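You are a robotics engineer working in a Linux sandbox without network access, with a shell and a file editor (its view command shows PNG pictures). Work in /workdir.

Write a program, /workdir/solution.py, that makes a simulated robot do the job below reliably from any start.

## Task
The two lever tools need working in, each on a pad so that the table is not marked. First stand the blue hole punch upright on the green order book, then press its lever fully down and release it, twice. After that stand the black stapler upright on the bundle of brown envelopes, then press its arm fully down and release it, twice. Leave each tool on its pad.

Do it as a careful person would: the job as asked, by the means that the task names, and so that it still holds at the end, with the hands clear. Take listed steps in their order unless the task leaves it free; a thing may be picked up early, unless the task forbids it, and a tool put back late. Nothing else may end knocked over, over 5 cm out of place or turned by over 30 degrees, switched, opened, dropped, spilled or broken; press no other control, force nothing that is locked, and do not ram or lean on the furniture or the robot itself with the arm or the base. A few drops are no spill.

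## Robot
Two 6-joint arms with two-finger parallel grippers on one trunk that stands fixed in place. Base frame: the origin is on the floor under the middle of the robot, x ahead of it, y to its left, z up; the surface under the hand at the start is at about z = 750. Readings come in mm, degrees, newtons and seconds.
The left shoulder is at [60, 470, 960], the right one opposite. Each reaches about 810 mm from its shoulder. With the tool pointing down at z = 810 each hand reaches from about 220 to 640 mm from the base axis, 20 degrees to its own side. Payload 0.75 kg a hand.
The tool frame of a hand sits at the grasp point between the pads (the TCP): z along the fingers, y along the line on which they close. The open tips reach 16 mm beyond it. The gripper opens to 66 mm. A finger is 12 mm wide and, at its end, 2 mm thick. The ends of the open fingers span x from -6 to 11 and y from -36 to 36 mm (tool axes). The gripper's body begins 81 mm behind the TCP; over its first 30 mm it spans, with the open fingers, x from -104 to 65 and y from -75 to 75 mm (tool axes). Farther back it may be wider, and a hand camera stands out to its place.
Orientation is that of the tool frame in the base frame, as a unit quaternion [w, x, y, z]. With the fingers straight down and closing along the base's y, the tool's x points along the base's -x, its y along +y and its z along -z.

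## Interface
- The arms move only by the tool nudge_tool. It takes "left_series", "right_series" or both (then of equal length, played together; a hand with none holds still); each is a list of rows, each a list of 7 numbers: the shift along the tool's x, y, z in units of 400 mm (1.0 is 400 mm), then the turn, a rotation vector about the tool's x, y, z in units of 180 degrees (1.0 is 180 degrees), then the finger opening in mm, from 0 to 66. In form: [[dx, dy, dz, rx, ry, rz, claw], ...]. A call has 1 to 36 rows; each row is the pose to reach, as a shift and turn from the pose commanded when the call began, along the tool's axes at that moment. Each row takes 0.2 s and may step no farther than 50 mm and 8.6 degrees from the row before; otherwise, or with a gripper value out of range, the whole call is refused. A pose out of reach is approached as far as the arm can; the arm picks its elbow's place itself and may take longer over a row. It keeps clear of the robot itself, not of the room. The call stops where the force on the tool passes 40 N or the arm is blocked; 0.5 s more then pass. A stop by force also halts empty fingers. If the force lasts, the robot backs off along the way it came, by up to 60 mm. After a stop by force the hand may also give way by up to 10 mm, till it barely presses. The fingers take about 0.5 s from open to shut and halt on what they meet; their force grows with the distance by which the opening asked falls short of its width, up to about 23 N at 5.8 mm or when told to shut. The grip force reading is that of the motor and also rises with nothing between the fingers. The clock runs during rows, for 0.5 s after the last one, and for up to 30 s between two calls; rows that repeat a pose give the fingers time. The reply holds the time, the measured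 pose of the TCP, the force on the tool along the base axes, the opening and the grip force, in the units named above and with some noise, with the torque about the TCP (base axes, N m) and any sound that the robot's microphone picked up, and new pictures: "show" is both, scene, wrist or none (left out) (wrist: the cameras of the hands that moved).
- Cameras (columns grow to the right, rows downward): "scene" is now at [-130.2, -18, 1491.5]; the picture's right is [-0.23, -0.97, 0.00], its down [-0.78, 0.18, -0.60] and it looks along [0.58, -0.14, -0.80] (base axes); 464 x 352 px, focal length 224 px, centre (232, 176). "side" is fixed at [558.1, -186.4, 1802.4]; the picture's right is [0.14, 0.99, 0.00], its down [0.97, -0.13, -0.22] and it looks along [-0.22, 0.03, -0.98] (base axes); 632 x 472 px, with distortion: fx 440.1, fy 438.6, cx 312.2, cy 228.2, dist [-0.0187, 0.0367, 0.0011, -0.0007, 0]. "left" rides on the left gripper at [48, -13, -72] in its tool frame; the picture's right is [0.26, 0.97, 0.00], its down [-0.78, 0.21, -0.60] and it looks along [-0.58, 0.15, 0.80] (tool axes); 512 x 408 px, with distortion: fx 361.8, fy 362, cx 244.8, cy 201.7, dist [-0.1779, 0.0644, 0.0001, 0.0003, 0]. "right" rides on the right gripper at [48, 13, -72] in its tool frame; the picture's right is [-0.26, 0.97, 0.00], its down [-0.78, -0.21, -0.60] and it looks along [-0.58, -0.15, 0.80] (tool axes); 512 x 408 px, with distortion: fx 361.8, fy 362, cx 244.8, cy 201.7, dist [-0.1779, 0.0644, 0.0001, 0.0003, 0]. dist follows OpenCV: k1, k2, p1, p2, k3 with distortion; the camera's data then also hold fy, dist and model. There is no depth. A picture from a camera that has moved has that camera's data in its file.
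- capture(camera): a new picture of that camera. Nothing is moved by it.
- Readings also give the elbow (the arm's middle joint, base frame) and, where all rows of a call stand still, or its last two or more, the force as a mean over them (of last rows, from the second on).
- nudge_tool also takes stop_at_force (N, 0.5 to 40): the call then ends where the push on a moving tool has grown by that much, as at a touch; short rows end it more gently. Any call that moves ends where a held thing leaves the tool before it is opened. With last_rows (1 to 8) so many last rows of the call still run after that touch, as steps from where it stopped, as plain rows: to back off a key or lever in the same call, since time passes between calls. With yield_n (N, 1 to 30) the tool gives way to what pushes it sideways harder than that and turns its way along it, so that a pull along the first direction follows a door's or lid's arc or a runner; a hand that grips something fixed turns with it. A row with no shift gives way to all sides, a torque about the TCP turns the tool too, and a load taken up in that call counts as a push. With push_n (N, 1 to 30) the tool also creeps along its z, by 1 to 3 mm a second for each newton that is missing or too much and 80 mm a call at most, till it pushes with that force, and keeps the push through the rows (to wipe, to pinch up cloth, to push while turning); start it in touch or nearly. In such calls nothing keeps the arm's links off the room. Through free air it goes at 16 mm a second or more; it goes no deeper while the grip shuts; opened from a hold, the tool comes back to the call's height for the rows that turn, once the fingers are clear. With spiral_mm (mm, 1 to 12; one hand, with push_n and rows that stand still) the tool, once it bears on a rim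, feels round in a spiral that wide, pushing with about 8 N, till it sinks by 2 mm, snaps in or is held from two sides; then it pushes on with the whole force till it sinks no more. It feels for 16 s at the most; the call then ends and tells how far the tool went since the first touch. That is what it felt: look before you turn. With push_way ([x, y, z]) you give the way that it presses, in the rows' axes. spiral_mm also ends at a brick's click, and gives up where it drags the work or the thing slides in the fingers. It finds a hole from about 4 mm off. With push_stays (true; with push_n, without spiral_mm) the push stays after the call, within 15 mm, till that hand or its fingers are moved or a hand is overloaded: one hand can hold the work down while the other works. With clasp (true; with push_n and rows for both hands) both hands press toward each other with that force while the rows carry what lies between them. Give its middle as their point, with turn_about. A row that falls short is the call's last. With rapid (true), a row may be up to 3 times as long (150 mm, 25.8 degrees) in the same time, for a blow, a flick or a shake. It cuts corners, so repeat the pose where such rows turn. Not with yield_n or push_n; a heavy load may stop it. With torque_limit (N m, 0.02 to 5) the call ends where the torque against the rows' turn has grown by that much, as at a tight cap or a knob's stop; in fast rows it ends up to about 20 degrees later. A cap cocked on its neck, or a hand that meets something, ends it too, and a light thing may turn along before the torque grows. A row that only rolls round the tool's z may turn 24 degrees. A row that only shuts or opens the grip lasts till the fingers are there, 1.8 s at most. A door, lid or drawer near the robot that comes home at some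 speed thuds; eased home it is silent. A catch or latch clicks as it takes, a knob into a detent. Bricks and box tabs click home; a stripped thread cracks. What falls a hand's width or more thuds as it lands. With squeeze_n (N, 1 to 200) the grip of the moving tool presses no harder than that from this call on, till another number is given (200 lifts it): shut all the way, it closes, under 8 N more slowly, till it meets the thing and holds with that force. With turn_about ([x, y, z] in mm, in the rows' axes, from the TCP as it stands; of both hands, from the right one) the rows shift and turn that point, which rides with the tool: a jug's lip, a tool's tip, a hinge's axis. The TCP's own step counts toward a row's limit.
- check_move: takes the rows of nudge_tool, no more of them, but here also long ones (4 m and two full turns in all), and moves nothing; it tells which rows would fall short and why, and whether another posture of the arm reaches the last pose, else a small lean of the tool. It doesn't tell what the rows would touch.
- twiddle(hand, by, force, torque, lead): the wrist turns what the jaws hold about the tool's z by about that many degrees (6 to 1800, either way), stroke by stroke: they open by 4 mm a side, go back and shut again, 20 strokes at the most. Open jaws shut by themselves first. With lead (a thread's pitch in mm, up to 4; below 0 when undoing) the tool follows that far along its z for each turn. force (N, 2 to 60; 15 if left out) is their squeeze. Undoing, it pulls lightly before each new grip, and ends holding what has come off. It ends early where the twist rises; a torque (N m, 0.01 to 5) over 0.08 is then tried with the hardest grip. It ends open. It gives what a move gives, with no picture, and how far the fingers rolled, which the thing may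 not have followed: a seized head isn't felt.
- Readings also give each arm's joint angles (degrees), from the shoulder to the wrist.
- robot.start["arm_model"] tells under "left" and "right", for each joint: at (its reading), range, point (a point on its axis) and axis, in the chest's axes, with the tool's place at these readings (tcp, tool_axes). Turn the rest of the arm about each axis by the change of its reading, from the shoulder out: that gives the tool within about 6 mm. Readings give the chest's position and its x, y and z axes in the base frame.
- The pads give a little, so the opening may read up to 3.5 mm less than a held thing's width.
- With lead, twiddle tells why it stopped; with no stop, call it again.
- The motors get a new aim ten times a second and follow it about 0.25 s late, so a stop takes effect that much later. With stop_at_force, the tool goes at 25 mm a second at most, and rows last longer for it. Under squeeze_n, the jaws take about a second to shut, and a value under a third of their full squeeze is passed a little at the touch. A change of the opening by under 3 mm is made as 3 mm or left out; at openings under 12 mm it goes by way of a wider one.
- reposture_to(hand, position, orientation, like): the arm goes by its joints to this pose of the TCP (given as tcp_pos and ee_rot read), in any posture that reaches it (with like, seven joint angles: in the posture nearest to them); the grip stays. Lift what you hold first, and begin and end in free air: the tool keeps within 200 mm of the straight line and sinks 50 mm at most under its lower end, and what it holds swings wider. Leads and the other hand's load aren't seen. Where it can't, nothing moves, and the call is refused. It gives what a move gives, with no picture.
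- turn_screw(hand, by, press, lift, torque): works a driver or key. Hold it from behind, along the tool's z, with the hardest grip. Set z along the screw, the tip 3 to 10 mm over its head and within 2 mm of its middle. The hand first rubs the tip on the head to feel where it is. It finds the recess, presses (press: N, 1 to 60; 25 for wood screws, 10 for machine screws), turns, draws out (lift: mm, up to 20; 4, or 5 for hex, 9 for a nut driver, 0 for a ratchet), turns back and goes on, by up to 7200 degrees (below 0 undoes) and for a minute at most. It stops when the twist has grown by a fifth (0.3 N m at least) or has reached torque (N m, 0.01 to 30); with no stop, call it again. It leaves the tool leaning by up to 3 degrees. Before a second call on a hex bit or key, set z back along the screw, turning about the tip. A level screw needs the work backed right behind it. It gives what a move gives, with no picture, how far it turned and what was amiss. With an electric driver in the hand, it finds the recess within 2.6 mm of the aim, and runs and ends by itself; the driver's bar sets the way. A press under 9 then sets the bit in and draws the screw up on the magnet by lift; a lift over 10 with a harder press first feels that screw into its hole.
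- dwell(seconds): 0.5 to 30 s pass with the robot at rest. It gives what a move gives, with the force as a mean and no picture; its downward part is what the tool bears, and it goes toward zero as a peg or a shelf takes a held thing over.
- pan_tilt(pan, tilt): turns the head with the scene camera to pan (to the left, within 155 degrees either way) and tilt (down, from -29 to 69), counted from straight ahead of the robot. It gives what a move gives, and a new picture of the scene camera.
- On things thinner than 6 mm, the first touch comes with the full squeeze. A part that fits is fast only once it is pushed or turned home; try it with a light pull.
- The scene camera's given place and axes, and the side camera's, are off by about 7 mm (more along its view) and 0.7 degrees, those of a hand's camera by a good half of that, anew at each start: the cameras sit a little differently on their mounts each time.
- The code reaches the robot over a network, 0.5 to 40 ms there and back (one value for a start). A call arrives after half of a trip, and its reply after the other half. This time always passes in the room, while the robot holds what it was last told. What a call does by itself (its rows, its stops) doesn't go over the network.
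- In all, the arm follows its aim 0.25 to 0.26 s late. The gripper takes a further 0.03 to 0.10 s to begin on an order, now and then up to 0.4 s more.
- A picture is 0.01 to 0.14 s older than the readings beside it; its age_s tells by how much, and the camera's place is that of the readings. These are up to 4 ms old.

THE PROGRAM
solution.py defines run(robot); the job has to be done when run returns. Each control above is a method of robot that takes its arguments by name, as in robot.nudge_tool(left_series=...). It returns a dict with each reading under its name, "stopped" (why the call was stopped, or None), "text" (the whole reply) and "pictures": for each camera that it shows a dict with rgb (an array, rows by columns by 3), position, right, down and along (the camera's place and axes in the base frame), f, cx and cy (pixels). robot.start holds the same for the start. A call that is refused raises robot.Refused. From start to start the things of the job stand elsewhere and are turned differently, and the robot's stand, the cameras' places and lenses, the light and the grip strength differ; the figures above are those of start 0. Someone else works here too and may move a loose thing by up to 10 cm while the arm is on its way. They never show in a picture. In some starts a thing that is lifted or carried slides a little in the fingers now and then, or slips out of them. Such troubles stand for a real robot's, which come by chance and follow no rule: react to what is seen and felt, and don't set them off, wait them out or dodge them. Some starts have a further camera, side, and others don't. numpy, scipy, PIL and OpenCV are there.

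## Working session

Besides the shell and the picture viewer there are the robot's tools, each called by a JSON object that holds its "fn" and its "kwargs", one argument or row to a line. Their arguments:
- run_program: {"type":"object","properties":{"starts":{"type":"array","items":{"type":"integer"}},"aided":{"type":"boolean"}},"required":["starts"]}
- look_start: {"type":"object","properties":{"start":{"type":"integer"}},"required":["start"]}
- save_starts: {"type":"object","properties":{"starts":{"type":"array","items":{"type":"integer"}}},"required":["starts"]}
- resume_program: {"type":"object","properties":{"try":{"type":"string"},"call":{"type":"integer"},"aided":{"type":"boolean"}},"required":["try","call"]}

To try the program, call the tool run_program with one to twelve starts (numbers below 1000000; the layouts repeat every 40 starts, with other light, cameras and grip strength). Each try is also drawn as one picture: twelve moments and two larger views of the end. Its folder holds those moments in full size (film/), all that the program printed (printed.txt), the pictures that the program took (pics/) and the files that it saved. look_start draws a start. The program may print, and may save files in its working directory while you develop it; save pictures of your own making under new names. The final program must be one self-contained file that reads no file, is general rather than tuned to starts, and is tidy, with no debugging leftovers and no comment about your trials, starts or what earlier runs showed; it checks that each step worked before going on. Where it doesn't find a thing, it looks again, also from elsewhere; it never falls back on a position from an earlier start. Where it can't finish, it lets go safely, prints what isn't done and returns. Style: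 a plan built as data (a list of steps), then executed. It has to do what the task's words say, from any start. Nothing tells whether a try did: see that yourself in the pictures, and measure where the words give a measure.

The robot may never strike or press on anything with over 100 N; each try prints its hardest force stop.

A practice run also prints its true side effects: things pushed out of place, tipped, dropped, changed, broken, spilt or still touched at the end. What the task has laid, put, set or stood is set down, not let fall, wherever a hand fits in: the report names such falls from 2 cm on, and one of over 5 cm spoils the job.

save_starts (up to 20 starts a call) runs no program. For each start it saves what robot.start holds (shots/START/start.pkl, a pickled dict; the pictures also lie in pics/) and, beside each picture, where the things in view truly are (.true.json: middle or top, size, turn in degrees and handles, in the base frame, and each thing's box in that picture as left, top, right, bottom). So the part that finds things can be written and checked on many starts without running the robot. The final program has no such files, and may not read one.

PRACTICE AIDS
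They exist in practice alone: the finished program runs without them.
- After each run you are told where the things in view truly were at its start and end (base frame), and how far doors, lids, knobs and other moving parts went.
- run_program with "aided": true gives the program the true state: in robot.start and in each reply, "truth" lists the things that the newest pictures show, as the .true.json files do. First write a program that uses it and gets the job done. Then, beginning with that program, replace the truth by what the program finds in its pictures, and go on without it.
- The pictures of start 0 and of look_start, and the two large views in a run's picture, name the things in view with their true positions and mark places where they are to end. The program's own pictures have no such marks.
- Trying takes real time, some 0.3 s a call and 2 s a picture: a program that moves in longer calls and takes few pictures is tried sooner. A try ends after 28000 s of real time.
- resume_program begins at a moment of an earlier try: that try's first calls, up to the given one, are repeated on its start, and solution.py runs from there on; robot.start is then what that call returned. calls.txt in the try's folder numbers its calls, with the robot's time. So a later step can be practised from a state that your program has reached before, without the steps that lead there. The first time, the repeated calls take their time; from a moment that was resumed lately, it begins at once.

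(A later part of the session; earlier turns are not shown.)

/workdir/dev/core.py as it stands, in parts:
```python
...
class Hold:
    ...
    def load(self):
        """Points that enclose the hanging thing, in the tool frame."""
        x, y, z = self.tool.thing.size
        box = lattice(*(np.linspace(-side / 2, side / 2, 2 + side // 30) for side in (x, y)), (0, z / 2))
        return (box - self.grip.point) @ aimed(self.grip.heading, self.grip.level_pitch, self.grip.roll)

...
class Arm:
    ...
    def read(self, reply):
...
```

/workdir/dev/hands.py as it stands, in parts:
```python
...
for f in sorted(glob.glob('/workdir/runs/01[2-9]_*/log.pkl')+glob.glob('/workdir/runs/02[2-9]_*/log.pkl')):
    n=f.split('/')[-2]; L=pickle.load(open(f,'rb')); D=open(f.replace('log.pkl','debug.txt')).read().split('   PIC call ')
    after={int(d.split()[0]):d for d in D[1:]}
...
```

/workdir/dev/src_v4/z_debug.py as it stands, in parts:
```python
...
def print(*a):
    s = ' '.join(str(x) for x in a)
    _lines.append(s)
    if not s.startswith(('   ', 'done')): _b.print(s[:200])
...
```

{"fn": "run_program", "kwargs": {
  "starts": [2000,2003,2007,2011,2014,2017,2021,2024,2028,2031,2035,2038]
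}}

```text
start 2000: the program ran to its end; ended at 510 s after 361 calls; force stops 0; side effects: stapler tipped; picture: runs/029_start2000/film.png
truly, at the start (base frame, mm): hole punch middle [350.0, -402.0, 769.0], turned -7.0 degrees; order book middle [615.0, -286.0, 756.0], turned 92.0 degrees; hole punch lever middle [349.0, -412.0, 808.0], turned to -0.0 degrees (shut 0.0, open 16.0); stapler middle [307.0, -37.0, 766.0], turned -62.0 degrees; bundle of envelopes middle [558.0, 37.0, 757.0], turned -147.0 degrees; stapler arm middle [308.0, -38.0, 791.0], turned to -0.0 degrees (shut 0.0, open 9.0); wave pouch middle [622.0, -481.0, 759.0], its own corners [[505.0, -410.0, 762.0], [509.0, -556.0, 766.0], [552.0, -577.0, 762.0], [806.0, -468.0, 762.0]], 96% lying open
truly, at the end (base frame, mm): hole punch middle [613.0, -277.0, 782.0], turned -88.0 degrees; order book middle [616.0, -286.0, 756.0], turned 92.0 degrees; hole punch lever middle [602.0, -278.0, 821.0], turned to -0.0 degrees (shut 0.0, open 16.0); stapler middle [378.0, -8.0, 769.0], turned -77.0 degrees; bundle of envelopes middle [562.0, 37.0, 757.0], turned -147.0 degrees; stapler arm middle [403.0, -3.0, 768.0], turned to -0.0 degrees (shut 0.0, open 9.0); packed wave pouch middle [270.0, 685.0, 573.0]
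truly, parts that move: hole punch lever turns from 0 (shut) to 16 (open) degrees: -0 at the start, -0 to 16 on the way, -0 at the end; stapler arm turns from 0 (shut) to 9 (open) degrees: -0 at the start, -0 to 9 on the way, -0 at the end
done: find the tools and the pads
done: stand the hole punch on the order book
done: press the hole punch a first time
done: press the hole punch a second time
setback (stand the stapler on the envelopes): stopped in row 8 (right hand): the held thing left the tool; the commanded pose is now the measured one
setback (stand the stapler on the envelopes): the fingers missed the stapler
setback (stand the stapler on the envelopes): the fingers missed the stapler
setback (stand the stapler on the envelopes): the fingers missed the stapler
setback (stand the stapler on the envelopes): the fingers met something on their way
setback (stand the stapler on the envelopes): the fingers missed the stapler
not done: stand the stapler on the envelopes; press the stapler a first time; press the stapler a second time; see that each tool is left on its pad

start 2003: the program ran to its end; ended at 274 s after 224 calls; force stops 0; side effects: none; picture: runs/029_start2003/film.png
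truly, at the start (base frame, mm): hole punch middle [473.0, -166.0, 769.0], turned -14.0 degrees; order book middle [676.0, -178.0, 756.0], turned -81.0 degrees; hole punch lever middle [470.0, -176.0, 808.0], turned to -0.0 degrees (shut 0.0, open 16.0); stapler middle [430.0, 253.0, 766.0], turned 152.0 degrees; bundle of envelopes middle [558.0, 78.0, 757.0], turned -24.0 degrees; stapler arm middle [429.0, 254.0, 791.0], turned to -0.0 degrees (shut 0.0, open 9.0); wave pouch middle [672.0, -381.0, 759.0], its own corners [[555.0, -310.0, 762.0], [559.0, -456.0, 766.0], [602.0, -477.0, 762.0], [856.0, -368.0, 762.0]], 96% lying open
truly, at the end (base frame, mm): hole punch middle [673.0, -180.0, 782.0], turned -81.0 degrees; order book middle [676.0, -178.0, 756.0], turned -81.0 degrees; hole punch lever middle [663.0, -182.0, 821.0], turned to -0.0 degrees (shut 0.0, open 16.0); stapler middle [555.0, 73.0, 780.0], turned 156.0 degrees; bundle of envelopes middle [558.0, 78.0, 757.0], turned -24.0 degrees; stapler arm middle [554.0, 74.0, 805.0], turned to -0.0 degrees (shut 0.0, open 9.0)
truly, parts that move: hole punch lever turns from 0 (shut) to 16 (open) degrees: -0 at the start, -0 to 16 on the way, -0 at the end; stapler arm turns from 0 (shut) to 9 (open) degrees: -0 at the start, -0 to 9 on the way, -0 at the end
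done: find the tools and the pads
done: stand the hole punch on the order book
done: press the hole punch a first time
done: press the hole punch a second time
done: stand the stapler on the envelopes
done: press the stapler a first time
done: press the stapler a second time
done: see that each tool is left on its pad

start 2007: the program ran to its end; ended at 252 s after 206 calls; force stops 0; side effects: none; picture: runs/029_start2007/film.png
truly, at the start (base frame, mm): hole punch middle [322.0, -226.0, 769.0], turned 112.0 degrees; order book middle [605.0, -211.0, 756.0], turned 164.0 degrees; hole punch lever middle [332.0, -222.0, 808.0], turned to -0.0 degrees (shut 0.0, open 16.0); stapler middle [396.0, 159.0, 766.0], turned -114.0 degrees; bundle of envelopes middle [583.0, 82.0, 757.0], turned -96.0 degrees; stapler arm middle [395.0, 158.0, 791.0], turned to -0.0 degrees (shut 0.0, open 9.0); wave pouch middle [622.0, -431.0, 759.0], its own corners [[505.0, -360.0, 762.0], [509.0, -506.0, 766.0], [552.0, -527.0, 762.0], [806.0, -418.0, 762.0]], 96% lying open; owl pouch middle [708.0, 313.0, 759.0], its own corners [[598.0, 392.0, 759.0], [591.0, 248.0, 769.0], [624.0, 224.0, 750.0], [891.0, 310.0, 762.0]], 97% lying open
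truly, at the end (base frame, mm): hole punch middle [601.0, -204.0, 782.0], turned -107.0 degrees; order book middle [606.0, -211.0, 756.0], turned 164.0 degrees; hole punch lever middle [592.0, -201.0, 821.0], turned to -0.0 degrees (shut 0.0, open 16.0); stapler middle [591.0, 77.0, 780.0], turned -74.0 degrees; bundle of envelopes middle [586.0, 79.0, 757.0], turned -96.0 degrees; stapler arm middle [592.0, 75.0, 805.0], turned to -0.0 degrees (shut 0.0, open 9.0)
truly, parts that move: hole punch lever turns from 0 (shut) to 16 (open) degrees: -0 at the start, -0 to 16 on the way, -0 at the end; stapler arm turns from 0 (shut) to 9 (open) degrees: -0 at the start, -0 to 9 on the way, -0 at the end
done: find the tools and the pads
done: stand the hole punch on the order book
done: press the hole punch a first time
done: press the hole punch a second time
done: stand the stapler on the envelopes
done: press the stapler a first time
done: press the stapler a second time
done: see that each tool is left on its pad

start 2011: the program ran to its end; ended at 271 s after 228 calls; force stops 0; side effects: none; picture: runs/029_start2011/film.png
truly, at the start (base frame, mm): hole punch middle [383.0, -268.0, 769.0], turned 15.0 degrees; order book middle [624.0, -93.0, 756.0], turned 149.0 degrees; hole punch lever middle [386.0, -278.0, 808.0], turned to -0.0 degrees (shut 0.0, open 16.0); stapler middle [399.0, 136.0, 766.0], turned -51.0 degrees; bundle of envelopes middle [620.0, 183.0, 757.0], turned -172.0 degrees; stapler arm middle [400.0, 135.0, 791.0], turned to -0.0 degrees (shut 0.0, open 9.0)
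truly, at the end (base frame, mm): hole punch middle [624.0, -90.0, 782.0], turned -30.0 degrees; order book middle [625.0, -92.0, 756.0], turned 149.0 degrees; hole punch lever middle [619.0, -99.0, 821.0], turned to -0.0 degrees (shut 0.0, open 16.0); stapler middle [616.0, 180.0, 780.0], turned -7.0 degrees; bundle of envelopes middle [622.0, 182.0, 757.0], turned -172.0 degrees; stapler arm middle [618.0, 180.0, 805.0], turned to -0.0 degrees (shut 0.0, open 9.0)
truly, parts that move: hole punch lever turns from 0 (shut) to 16 (open) degrees: -0 at the start, -0 to 16 on the way, -0 at the end; stapler arm turns from 0 (shut) to 9 (open) degrees: -0 at the start, -0 to 9 on the way, -0 at the end
done: find the tools and the pads
done: stand the hole punch on the order book
done: press the hole punch a first time
done: press the hole punch a second time
done: stand the stapler on the envelopes
done: press the stapler a first time
done: press the stapler a second time
done: see that each tool is left on its pad

start 2014: the program ran to its end; ended at 251 s after 207 calls; force stops 0; side effects: none; picture: runs/029_start2014/film.png
truly, at the start (base frame, mm): hole punch middle [292.0, -263.0, 769.0], turned -93.0 degrees; order book middle [483.0, -171.0, 756.0], turned 177.0 degrees; hole punch lever middle [282.0, -262.0, 808.0], turned to -0.0 degrees (shut 0.0, open 16.0); stapler middle [324.0, 316.0, 766.0], turned 87.0 degrees; bundle of envelopes middle [501.0, 104.0, 757.0], turned 67.0 degrees; stapler arm middle [324.0, 317.0, 791.0], turned to -0.0 degrees (shut 0.0, open 9.0)
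truly, at the end (base frame, mm): hole punch middle [481.0, -170.0, 782.0], turned -94.0 degrees; order book middle [484.0, -170.0, 756.0], turned 177.0 degrees; hole punch lever middle [470.0, -169.0, 821.0], turned to -0.0 degrees (shut 0.0, open 16.0); stapler middle [493.0, 101.0, 780.0], turned 75.0 degrees; bundle of envelopes middle [501.0, 106.0, 757.0], turned 67.0 degrees; stapler arm middle [494.0, 102.0, 805.0], turned to -0.0 degrees (shut 0.0, open 9.0)
truly, parts that move: hole punch lever turns from 0 (shut) to 16 (open) degrees: -0 at the start, -0 to 16 on the way, -0 at the end; stapler arm turns from 0 (shut) to 9 (open) degrees: -0 at the start, -0 to 9 on the way, -0 at the end
done: find the tools and the pads
done: stand the hole punch on the order book
done: press the hole punch a first time
done: press the hole punch a second time
done: stand the stapler on the envelopes
done: press the stapler a first time
done: press the stapler a second time
done: see that each tool is left on its pad

start 2017: the program ran to its end; ended at 254 s after 210 calls; force stops 0; side effects: none; picture: runs/029_start2017/film.png
truly, at the start (base frame, mm): hole punch middle [455.0, 151.0, 769.0], turned 97.0 degrees; order book middle [660.0, 332.0, 756.0], turned 150.0 degrees; hole punch lever middle [466.0, 153.0, 808.0], turned to -0.0 degrees (shut 0.0, open 16.0); stapler middle [246.0, 387.0, 766.0], turned 169.0 degrees; bundle of envelopes middle [406.0, 496.0, 757.0], turned 54.0 degrees; stapler arm middle [245.0, 387.0, 791.0], turned to -0.0 degrees (shut 0.0, open 9.0); owl pouch middle [315.0, 687.0, 759.0], its own corners [[180.0, 665.0, 759.0], [278.0, 558.0, 769.0], [318.0, 564.0, 750.0], [446.0, 814.0, 762.0]],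 97% lying open; toothbrush middle [534.0, 611.0, 758.0], turned 115.0 degrees; tag cord middle [557.0, 618.0, 751.0]; tag cord middle [587.0, 492.0, 753.0]; tag cord middle [587.0, 475.0, 751.0]; tag cord middle [590.0, 573.0, 758.0]; tag cord middle [600.0, 505.0, 754.0]; tag cord middle [602.0, 505.0, 752.0]; tag cord middle [604.0, 522.0, 755.0]
truly, at the end (base frame, mm): hole punch middle [669.0, 337.0, 782.0], turned 152.0 degrees; order book middle [662.0, 332.0, 756.0], turned 150.0 degrees; hole punch lever middle [674.0, 346.0, 821.0], turned to -0.0 degrees (shut 0.0, open 16.0); stapler middle [408.0, 498.0, 780.0], turned -127.0 degrees; bundle of envelopes middle [407.0, 496.0, 757.0], turned 54.0 degrees; stapler arm middle [408.0, 497.0, 805.0], turned to -0.0 degrees (shut 0.0, open 9.0); owl pouch middle [315.0, 687.0, 759.0], its own corners [[180.0, 665.0, 759.0], [278.0, 558.0, 769.0], [318.0, 564.0, 750.0], [446.0, 814.0, 762.0]], 97% lying open; toothbrush middle [534.0, 611.0, 758.0], turned 115.0 degrees; tag cord middle [587.0, 492.0, 753.0]; tag cord middle [587.0, 475.0, 751.0]; tag cord middle [557.0, 618.0, 751.0]; tag cord middle [590.0, 573.0, 758.0]; tag cord middle [600.0, 505.0, 754.0]; tag cord middle [596.0, 533.0, 752.0]; tag cord middle [602.0, 505.0, 752.0]
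truly, parts that move: hole punch lever turns from 0 (shut) to 16 (open) degrees: -0 at the start, -0 to 16 on the way, -0 at the end; stapler arm turns from 0 (shut) to 9 (open) degrees: -0 at the start, -0 to 9 on the way, -0 at the end
done: find the tools and the pads
done: stand the hole punch on the order book
done: press the hole punch a first time
done: press the hole punch a second time
done: stand the stapler on the envelopes
done: press the stapler a first time
done: press the stapler a second time
done: see that each tool is left on its pad

start 2021: the program ran to its end; ended at 272 s after 224 calls; force stops 0; side effects: none; picture: runs/029_start2021/film.png
truly, at the start (base frame, mm): hole punch middle [319.0, -198.0, 769.0], turned -173.0 degrees; order book middle [571.0, -242.0, 756.0], turned 161.0 degrees; hole punch lever middle [318.0, -188.0, 808.0], turned to -0.0 degrees (shut 0.0, open 16.0); stapler middle [406.0, 134.0, 766.0], turned 29.0 degrees; bundle of envelopes middle [633.0, 72.0, 757.0], turned -171.0 degrees; stapler arm middle [407.0, 135.0, 791.0], turned to -0.0 degrees (shut 0.0, open 9.0)
truly, at the end (base frame, mm): hole punch middle [568.0, -243.0, 782.0], turned -109.0 degrees; order book middle [572.0, -242.0, 756.0], turned 161.0 degrees; hole punch lever middle [559.0, -240.0, 821.0], turned to -0.0 degrees (shut 0.0, open 16.0); stapler middle [620.0, 71.0, 780.0], turned -5.0 degrees; bundle of envelopes middle [635.0, 71.0, 757.0], turned -170.0 degrees; stapler arm middle [622.0, 71.0, 805.0], turned to -0.0 degrees (shut 0.0, open 9.0)
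truly, parts that move: hole punch lever turns from 0 (shut) to 16 (open) degrees: -0 at the start, -0 to 16 on the way, -0 at the end; stapler arm turns from 0 (shut) to 9 (open) degrees: -0 at the start, -0 to 9 on the way, -0 at the end
done: find the tools and the pads
done: stand the hole punch on the order book
done: press the hole punch a first time
done: press the hole punch a second time
done: stand the stapler on the envelopes
done: press the stapler a first time
done: press the stapler a second time
done: see that each tool is left on its pad

start 2024: the program ran to its end; ended at 271 s after 220 calls; force stops 0; side effects: none; picture: runs/029_start2024/film.png
truly, at the start (base frame, mm): hole punch middle [308.0, -268.0, 769.0], turned -120.0 degrees; order book middle [643.0, -97.0, 756.0], turned 3.0 degrees; hole punch lever middle [299.0, -263.0, 808.0], turned to -0.0 degrees (shut 0.0, open 16.0); stapler middle [447.0, 262.0, 766.0], turned 171.0 degrees; bundle of envelopes middle [574.0, 113.0, 757.0], turned -176.0 degrees; stapler arm middle [446.0, 262.0, 791.0], turned to -0.0 degrees (shut 0.0, open 9.0); wave pouch middle [622.0, -331.0, 759.0], its own corners [[505.0, -260.0, 762.0], [509.0, -406.0, 766.0], [552.0, -427.0, 762.0], [806.0, -318.0, 762.0]], 96% lying open
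truly, at the end (base frame, mm): hole punch middle [650.0, -97.0, 782.0], turned -89.0 degrees; order book middle [643.0, -97.0, 756.0], turned 3.0 degrees; hole punch lever middle [639.0, -97.0, 821.0], turned to -0.0 degrees (shut 0.0, open 16.0); stapler middle [571.0, 111.0, 780.0], turned -176.0 degrees; bundle of envelopes middle [572.0, 114.0, 757.0], turned -176.0 degrees; stapler arm middle [570.0, 111.0, 805.0], turned to -0.0 degrees (shut 0.0, open 9.0)
truly, parts that move: hole punch lever turns from 0 (shut) to 16 (open) degrees: -0 at the start, -0 to 16 on the way, -0 at the end; stapler arm turns from 0 (shut) to 9 (open) degrees: -0 at the start, -0 to 9 on the way, -0 at the end
done: find the tools and the pads
done: stand the hole punch on the order book
done: press the hole punch a first time
done: press the hole punch a second time
done: stand the stapler on the envelopes
done: press the stapler a first time
done: press the stapler a second time
done: see that each tool is left on its pad

start 2028: the program ran to its end; ended at 248 s after 202 calls; force stops 0; side effects: none; picture: runs/029_start2028/film.png
truly, at the start (base frame, mm): hole punch middle [313.0, -236.0, 769.0], turned -10.0 degrees; order book middle [594.0, -202.0, 756.0], turned -80.0 degrees; hole punch lever middle [311.0, -246.0, 808.0], turned to -0.0 degrees (shut 0.0, open 16.0); stapler middle [359.0, 233.0, 766.0], turned 39.0 degrees; bundle of envelopes middle [510.0, 164.0, 757.0], turned 90.0 degrees; stapler arm middle [360.0, 234.0, 791.0], turned to -0.0 degrees (shut 0.0, open 9.0); owl pouch middle [708.0, 313.0, 759.0], its own corners [[597.0, 392.0, 759.0], [591.0, 248.0, 769.0], [624.0, 224.0, 750.0], [891.0, 310.0, 762.0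]], 97% lying open
truly, at the end (base frame, mm): hole punch middle [591.0, -200.0, 782.0], turned -81.0 degrees; order book middle [595.0, -201.0, 756.0], turned -80.0 degrees; hole punch lever middle [581.0, -202.0, 821.0], turned to -0.0 degrees (shut 0.0, open 16.0); stapler middle [512.0, 165.0, 780.0], turned 91.0 degrees; bundle of envelopes middle [512.0, 163.0, 757.0], turned 90.0 degrees; stapler arm middle [512.0, 167.0, 805.0], turned to -0.0 degrees (shut 0.0, open 9.0)
truly, parts that move: hole punch lever turns from 0 (shut) to 16 (open) degrees: -0 at the start, -0 to 16 on the way, -0 at the end; stapler arm turns from 0 (shut) to 9 (open) degrees: -0 at the start, -0 to 9 on the way, -0 at the end
done: find the tools and the pads
done: stand the hole punch on the order book
done: press the hole punch a first time
done: press the hole punch a second time
done: stand the stapler on the envelopes
done: press the stapler a first time
done: press the stapler a second time
done: see that each tool is left on its pad

start 2031: the program ran to its end; ended at 273 s after 220 calls; force stops 0; side effects: none; picture: runs/029_start2031/film.png
truly, at the start (base frame, mm): hole punch middle [349.0, -170.0, 769.0], turned -149.0 degrees; order book middle [667.0, -176.0, 756.0], turned 85.0 degrees; hole punch lever middle [344.0, -161.0, 808.0], turned to -0.0 degrees (shut 0.0, open 16.0); stapler middle [315.0, 146.0, 766.0], turned -104.0 degrees; bundle of envelopes middle [609.0, 80.0, 757.0], turned -39.0 degrees; stapler arm middle [315.0, 145.0, 791.0], turned to -0.0 degrees (shut 0.0, open 9.0); wave pouch middle [672.0, -381.0, 759.0], its own corners [[555.0, -310.0, 762.0], [559.0, -456.0, 766.0], [602.0, -477.0, 762.0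], [856.0, -368.0, 762.0]], 96% lying open
truly, at the end (base frame, mm): hole punch middle [655.0, -175.0, 782.0], turned -96.0 degrees; order book middle [667.0, -176.0, 756.0], turned 85.0 degrees; hole punch lever middle [645.0, -174.0, 821.0], turned to -0.0 degrees (shut 0.0, open 16.0); stapler middle [608.0, 75.0, 780.0], turned 141.0 degrees; bundle of envelopes middle [609.0, 79.0, 757.0], turned -39.0 degrees; stapler arm middle [607.0, 76.0, 805.0], turned to -0.0 degrees (shut 0.0, open 9.0)
truly, parts that move: hole punch lever turns from 0 (shut) to 16 (open) degrees: -0 at the start, -0 to 16 on the way, -0 at the end; stapler arm turns from 0 (shut) to 9 (open) degrees: -0 at the start, -0 to 9 on the way, -0 at the end
done: find the tools and the pads
done: stand the hole punch on the order book
done: press the hole punch a first time
done: press the hole punch a second time
done: stand the stapler on the envelopes
done: press the stapler a first time
done: press the stapler a second time
done: see that each tool is left on its pad

start 2035: the program ran to its end; ended at 252 s after 206 calls; force stops 0; side effects: none; picture: runs/029_start2035/film.png
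truly, at the start (base frame, mm): hole punch middle [306.0, -298.0, 769.0], turned 24.0 degrees; order book middle [603.0, -152.0, 756.0], turned 55.0 degrees; hole punch lever middle [310.0, -308.0, 808.0], turned to -0.0 degrees (shut 0.0, open 16.0); stapler middle [301.0, 312.0, 766.0], turned 114.0 degrees; bundle of envelopes middle [542.0, 143.0, 757.0], turned -175.0 degrees; stapler arm middle [300.0, 313.0, 791.0], turned to -0.0 degrees (shut 0.0, open 9.0)
truly, at the end (base frame, mm): hole punch middle [605.0, -145.0, 782.0], turned -35.0 degrees; order book middle [604.0, -151.0, 756.0], turned 55.0 degrees; hole punch lever middle [599.0, -153.0, 821.0], turned to -0.0 degrees (shut 0.0, open 16.0); stapler middle [540.0, 144.0, 780.0], turned -173.0 degrees; bundle of envelopes middle [541.0, 143.0, 757.0], turned -175.0 degrees; stapler arm middle [538.0, 143.0, 805.0], turned to -0.0 degrees (shut 0.0, open 9.0)
truly, parts that move: hole punch lever turns from 0 (shut) to 16 (open) degrees: -0 at the start, -0 to 16 on the way, -0 at the end; stapler arm turns from 0 (shut) to 9 (open) degrees: -0 at the start, -0 to 9 on the way, -0 at the end
done: find the tools and the pads
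done: stand the hole punch on the order book
done: press the hole punch a first time
done: press the hole punch a second time
done: stand the stapler on the envelopes
done: press the stapler a first time
done: press the stapler a second time
done: see that each tool is left on its pad

start 2038: the program ran to its end; ended at 241 s after 201 calls; force stops 0; side effects: none; picture: runs/029_start2038/film.png
truly, at the start (base frame, mm): hole punch middle [270.0, -148.0, 769.0], turned 7.0 degrees; order book middle [513.0, -111.0, 756.0], turned -91.0 degrees; hole punch lever middle [271.0, -158.0, 808.0], turned to -0.0 degrees (shut 0.0, open 16.0); stapler middle [316.0, 29.0, 766.0], turned -127.0 degrees; bundle of envelopes middle [520.0, 125.0, 757.0], turned 163.0 degrees; stapler arm middle [315.0, 28.0, 791.0], turned to -0.0 degrees (shut 0.0, open 9.0)
truly, at the end (base frame, mm): hole punch middle [514.0, -114.0, 782.0], turned -1.0 degrees; order book middle [514.0, -110.0, 756.0], turned -91.0 degrees; hole punch lever middle [513.0, -124.0, 821.0], turned to -0.0 degrees (shut 0.0, open 16.0); stapler middle [528.0, 125.0, 780.0], turned -16.0 degrees; bundle of envelopes middle [523.0, 123.0, 757.0], turned 163.0 degrees; stapler arm middle [530.0, 124.0, 805.0], turned to -0.0 degrees (shut 0.0, open 9.0)
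truly, parts that move: hole punch lever turns from 0 (shut) to 16 (open) degrees: -0 at the start, -0 to 16 on the way, -0 at the end; stapler arm turns from 0 (shut) to 9 (open) degrees: -0 at the start, -0 to 9 on the way, -0 at the end
done: find the tools and the pads
done: stand the hole punch on the order book
done: press the hole punch a first time
done: press the hole punch a second time
done: stand the stapler on the envelopes
done: press the stapler a first time
done: press the stapler a second time
done: see that each tool is left on its pad
```

View /workdir/runs/029_start2000/film.png

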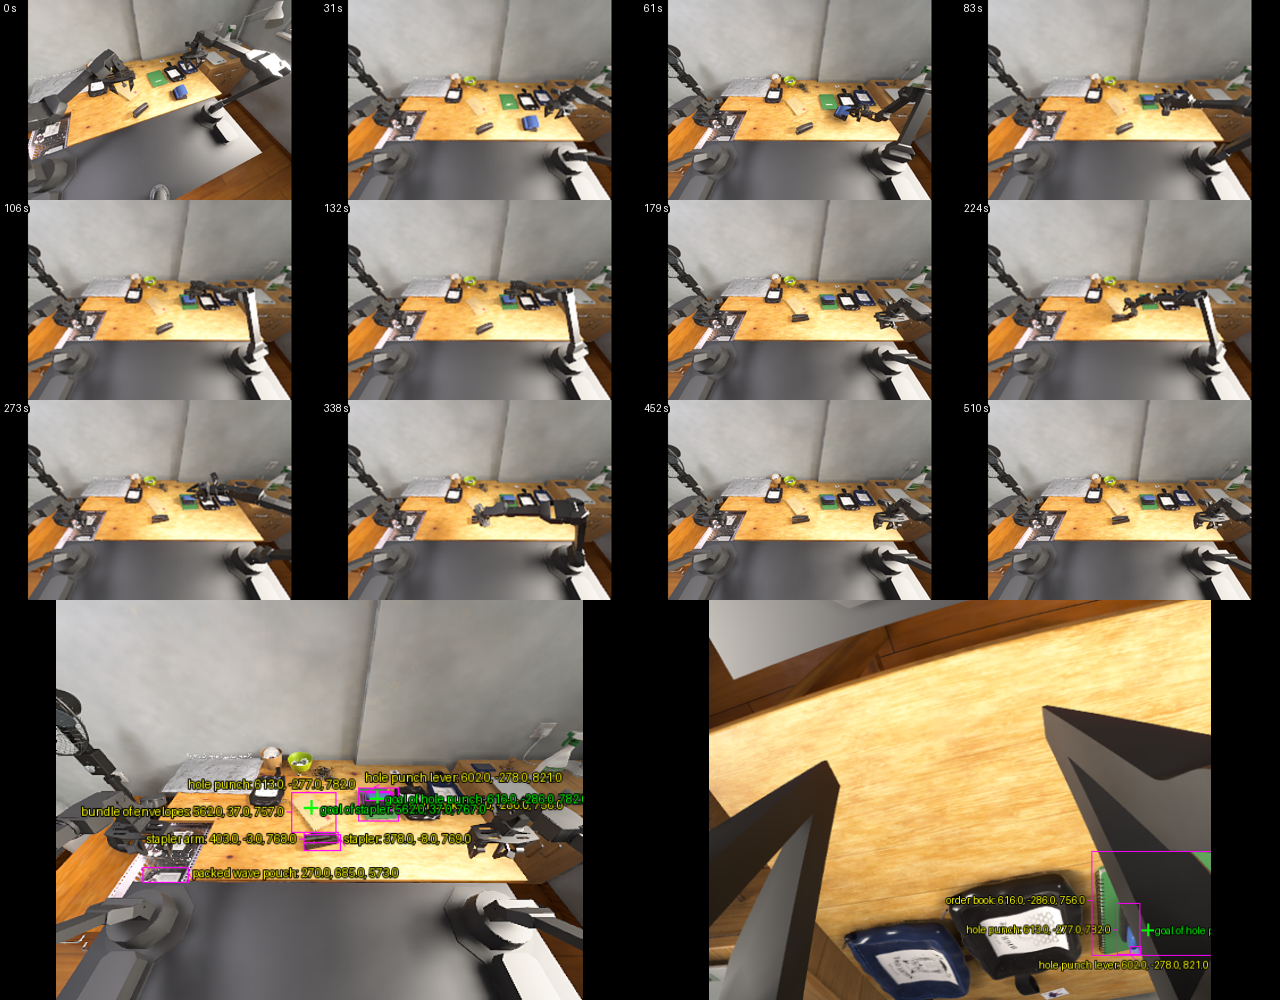

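```bash
cd /workdir/runs/029_start2000; ls . pics | tr '\n' ' ' | cut -c1-2500; echo; awk '{print $1,$2,$4}' calls.txt | sed -n '115,175p' | tr '\n' ';'
```

```text
.: calls.txt film film.png pics printed.txt solution.py  pics: 000_left.json 000_left.png 000_right.json 000_right.png 000_scene.json 000_scene.png 000_side.json 000_side.png 007_scene.json 007_scene.png 013_right.json 013_right.png 017_right.json 017_right.png 022_right.json 022_right.png 030_right.json 030_right.png 046_scene.json 046_scene.png 048_scene.json 048_scene.png 065_right.json 065_right.png 068_right.json 068_right.png 099_right.json 099_right.png 129_right.json 129_right.png 132_right.json 132_right.png 136_right.json 136_right.png 143_right.json 143_right.png 163_scene.json 163_scene.png 169_right.json 169_right.png 172_right.json 172_right.png 180_right.json 180_right.png 186_right.json 186_right.png 189_right.json 189_right.png 196_right.json 196_right.png 201_right.json 201_right.png 208_right.json 208_right.png 225_scene.json 225_scene.png 231_right.json 231_right.png 238_right.json 238_right.png 244_right.json 244_right.png 251_right.json 251_right.png 268_scene.json 268_scene.png 274_right.json 274_right.png 281_right.json 281_right.png 286_right.json 286_right.png 294_right.json 294_right.png 311_scene.json 311_scene.png 316_left.json 316_left.png 319_left.json 319_left.png 324_left.json 324_left.png 331_left.json 331_left.png 336_left.json 336_left.png 344_left.json 344_left.png 357_scene.json 357_scene.png 362_right.json 362_right.png 370_right.json 370_right.png 377_right.json 377_right.png 385_right.json 385_right.png 

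115 149.9 capture;116 151.9 reposture_to;117 152.7 reposture_to;118 153.7 nudge_tool;119 154.6 nudge_tool;120 155.5 nudge_tool;121 156.6 dwell;122 156.6 capture;123 157.6 nudge_tool;124 158.6 nudge_tool;125 159.5 nudge_tool;126 160.4 nudge_tool;127 161.4 nudge_tool;128 162.3 nudge_tool;129 163.2 nudge_tool;130 164.2 nudge_tool;131 165.1 nudge_tool;132 166.7 nudge_tool;133 168.0 nudge_tool;134 170.5 nudge_tool;135 172.4 nudge_tool;136 174.4 nudge_tool;137 176.7 reposture_to;138 177.9 reposture_to;139 178.9 pan_tilt;140 189.6 reposture_to;141 191.6 reposture_to;142 193.7 nudge_tool;143 194.7 dwell;144 194.8 capture;145 198.1 reposture_to;146 199.2 dwell;147 199.2 capture;148 201.4 reposture_to;149 202.3 reposture_to;150 203.2 nudge_tool;151 204.2 nudge_tool;152 205.1 nudge_tool;153 206.1 dwell;154 206.1 capture;155 207.4 nudge_tool;156 209.4 nudge_tool;157 211.2 reposture_to;158 212.2 dwell;159 212.2 capture;160 216.3 reposture_to;161 217.3 dwell;162 217.3 capture;163 220.8 reposture_to;164 221.7 nudge_tool;165 222.6 nudge_tool;166 223.6 nudge_tool;167 224.6 dwell;168 224.6 capture;169 226.0 nudge_tool;170 227.9 nudge_tool;171 230.6 reposture_to;172 231.6 dwell;173 231.7 capture;174 234.6 reposture_to;175 235.6 nudge_tool;
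```

```bash
cd /workdir/runs/029_start2000/pics; python - <<'E'
import cv2, numpy as np
fs=['169_right','172_right','186_right','316_left','319_left','143_right']
ims=[cv2.imread(f+'.png') for f in fs]
cv2.imwrite('/workdir/dev/m.png',np.vstack([np.hstack(ims[:3]),np.hstack(ims[3:])]))
E
cd /workdir/dev; python - <<'E'
import glob,pickle,numpy as np
from core import *
out=[]
for f in sorted(glob.glob('/workdir/runs/02[238]_*/log.pkl')):
    L=pickle.load(open(f,'rb')); D=open(f.replace('log.pkl','debug.txt')).read().split('\n')
    last=None; prev=''
    for l in D:
        if l.startswith('   plan'): last=l
        if l.startswith('   PIC') and prev.startswith('   carried'):
            r=L[int(l.split()[2])][2]; T={t['name']:t for t in r['truth']}
            z=[float(x) for x in last.split(' z ')[1].strip('[] ').split()]
            if float(prev.split()[1])>25 and 'stapler' in T and 'bundle of envelopes' in T:
                t=T['stapler']; d=math.dist(t['centre'][:2],T['bundle of envelopes']['centre'][:2])
                if d<40: out.append((round(t['centre'][2]-766-z[-1]),t['tilt']))
        prev=l
print(sorted(out))
E
```

```text
[(-21, 3), (-6, 1), (-4, 2), (-3, 1), (-3, 1), (-3, 2), (-3, 3), (-2, 1), (-2, 1), (-2, 1), (-2, 2), (-2, 3), (-2, 4), (-1, 1), (-1, 2), (-1, 3), (-1, 3), (-1, 14), (0, 0), (0, 0), (0, 1), (0, 1), (0, 1), (0, 1), (0, 1), (0, 2), (0, 3), (0, 3), (0, 4), (1, 0), (1, 3), (1, 5), (2, 1)]
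```

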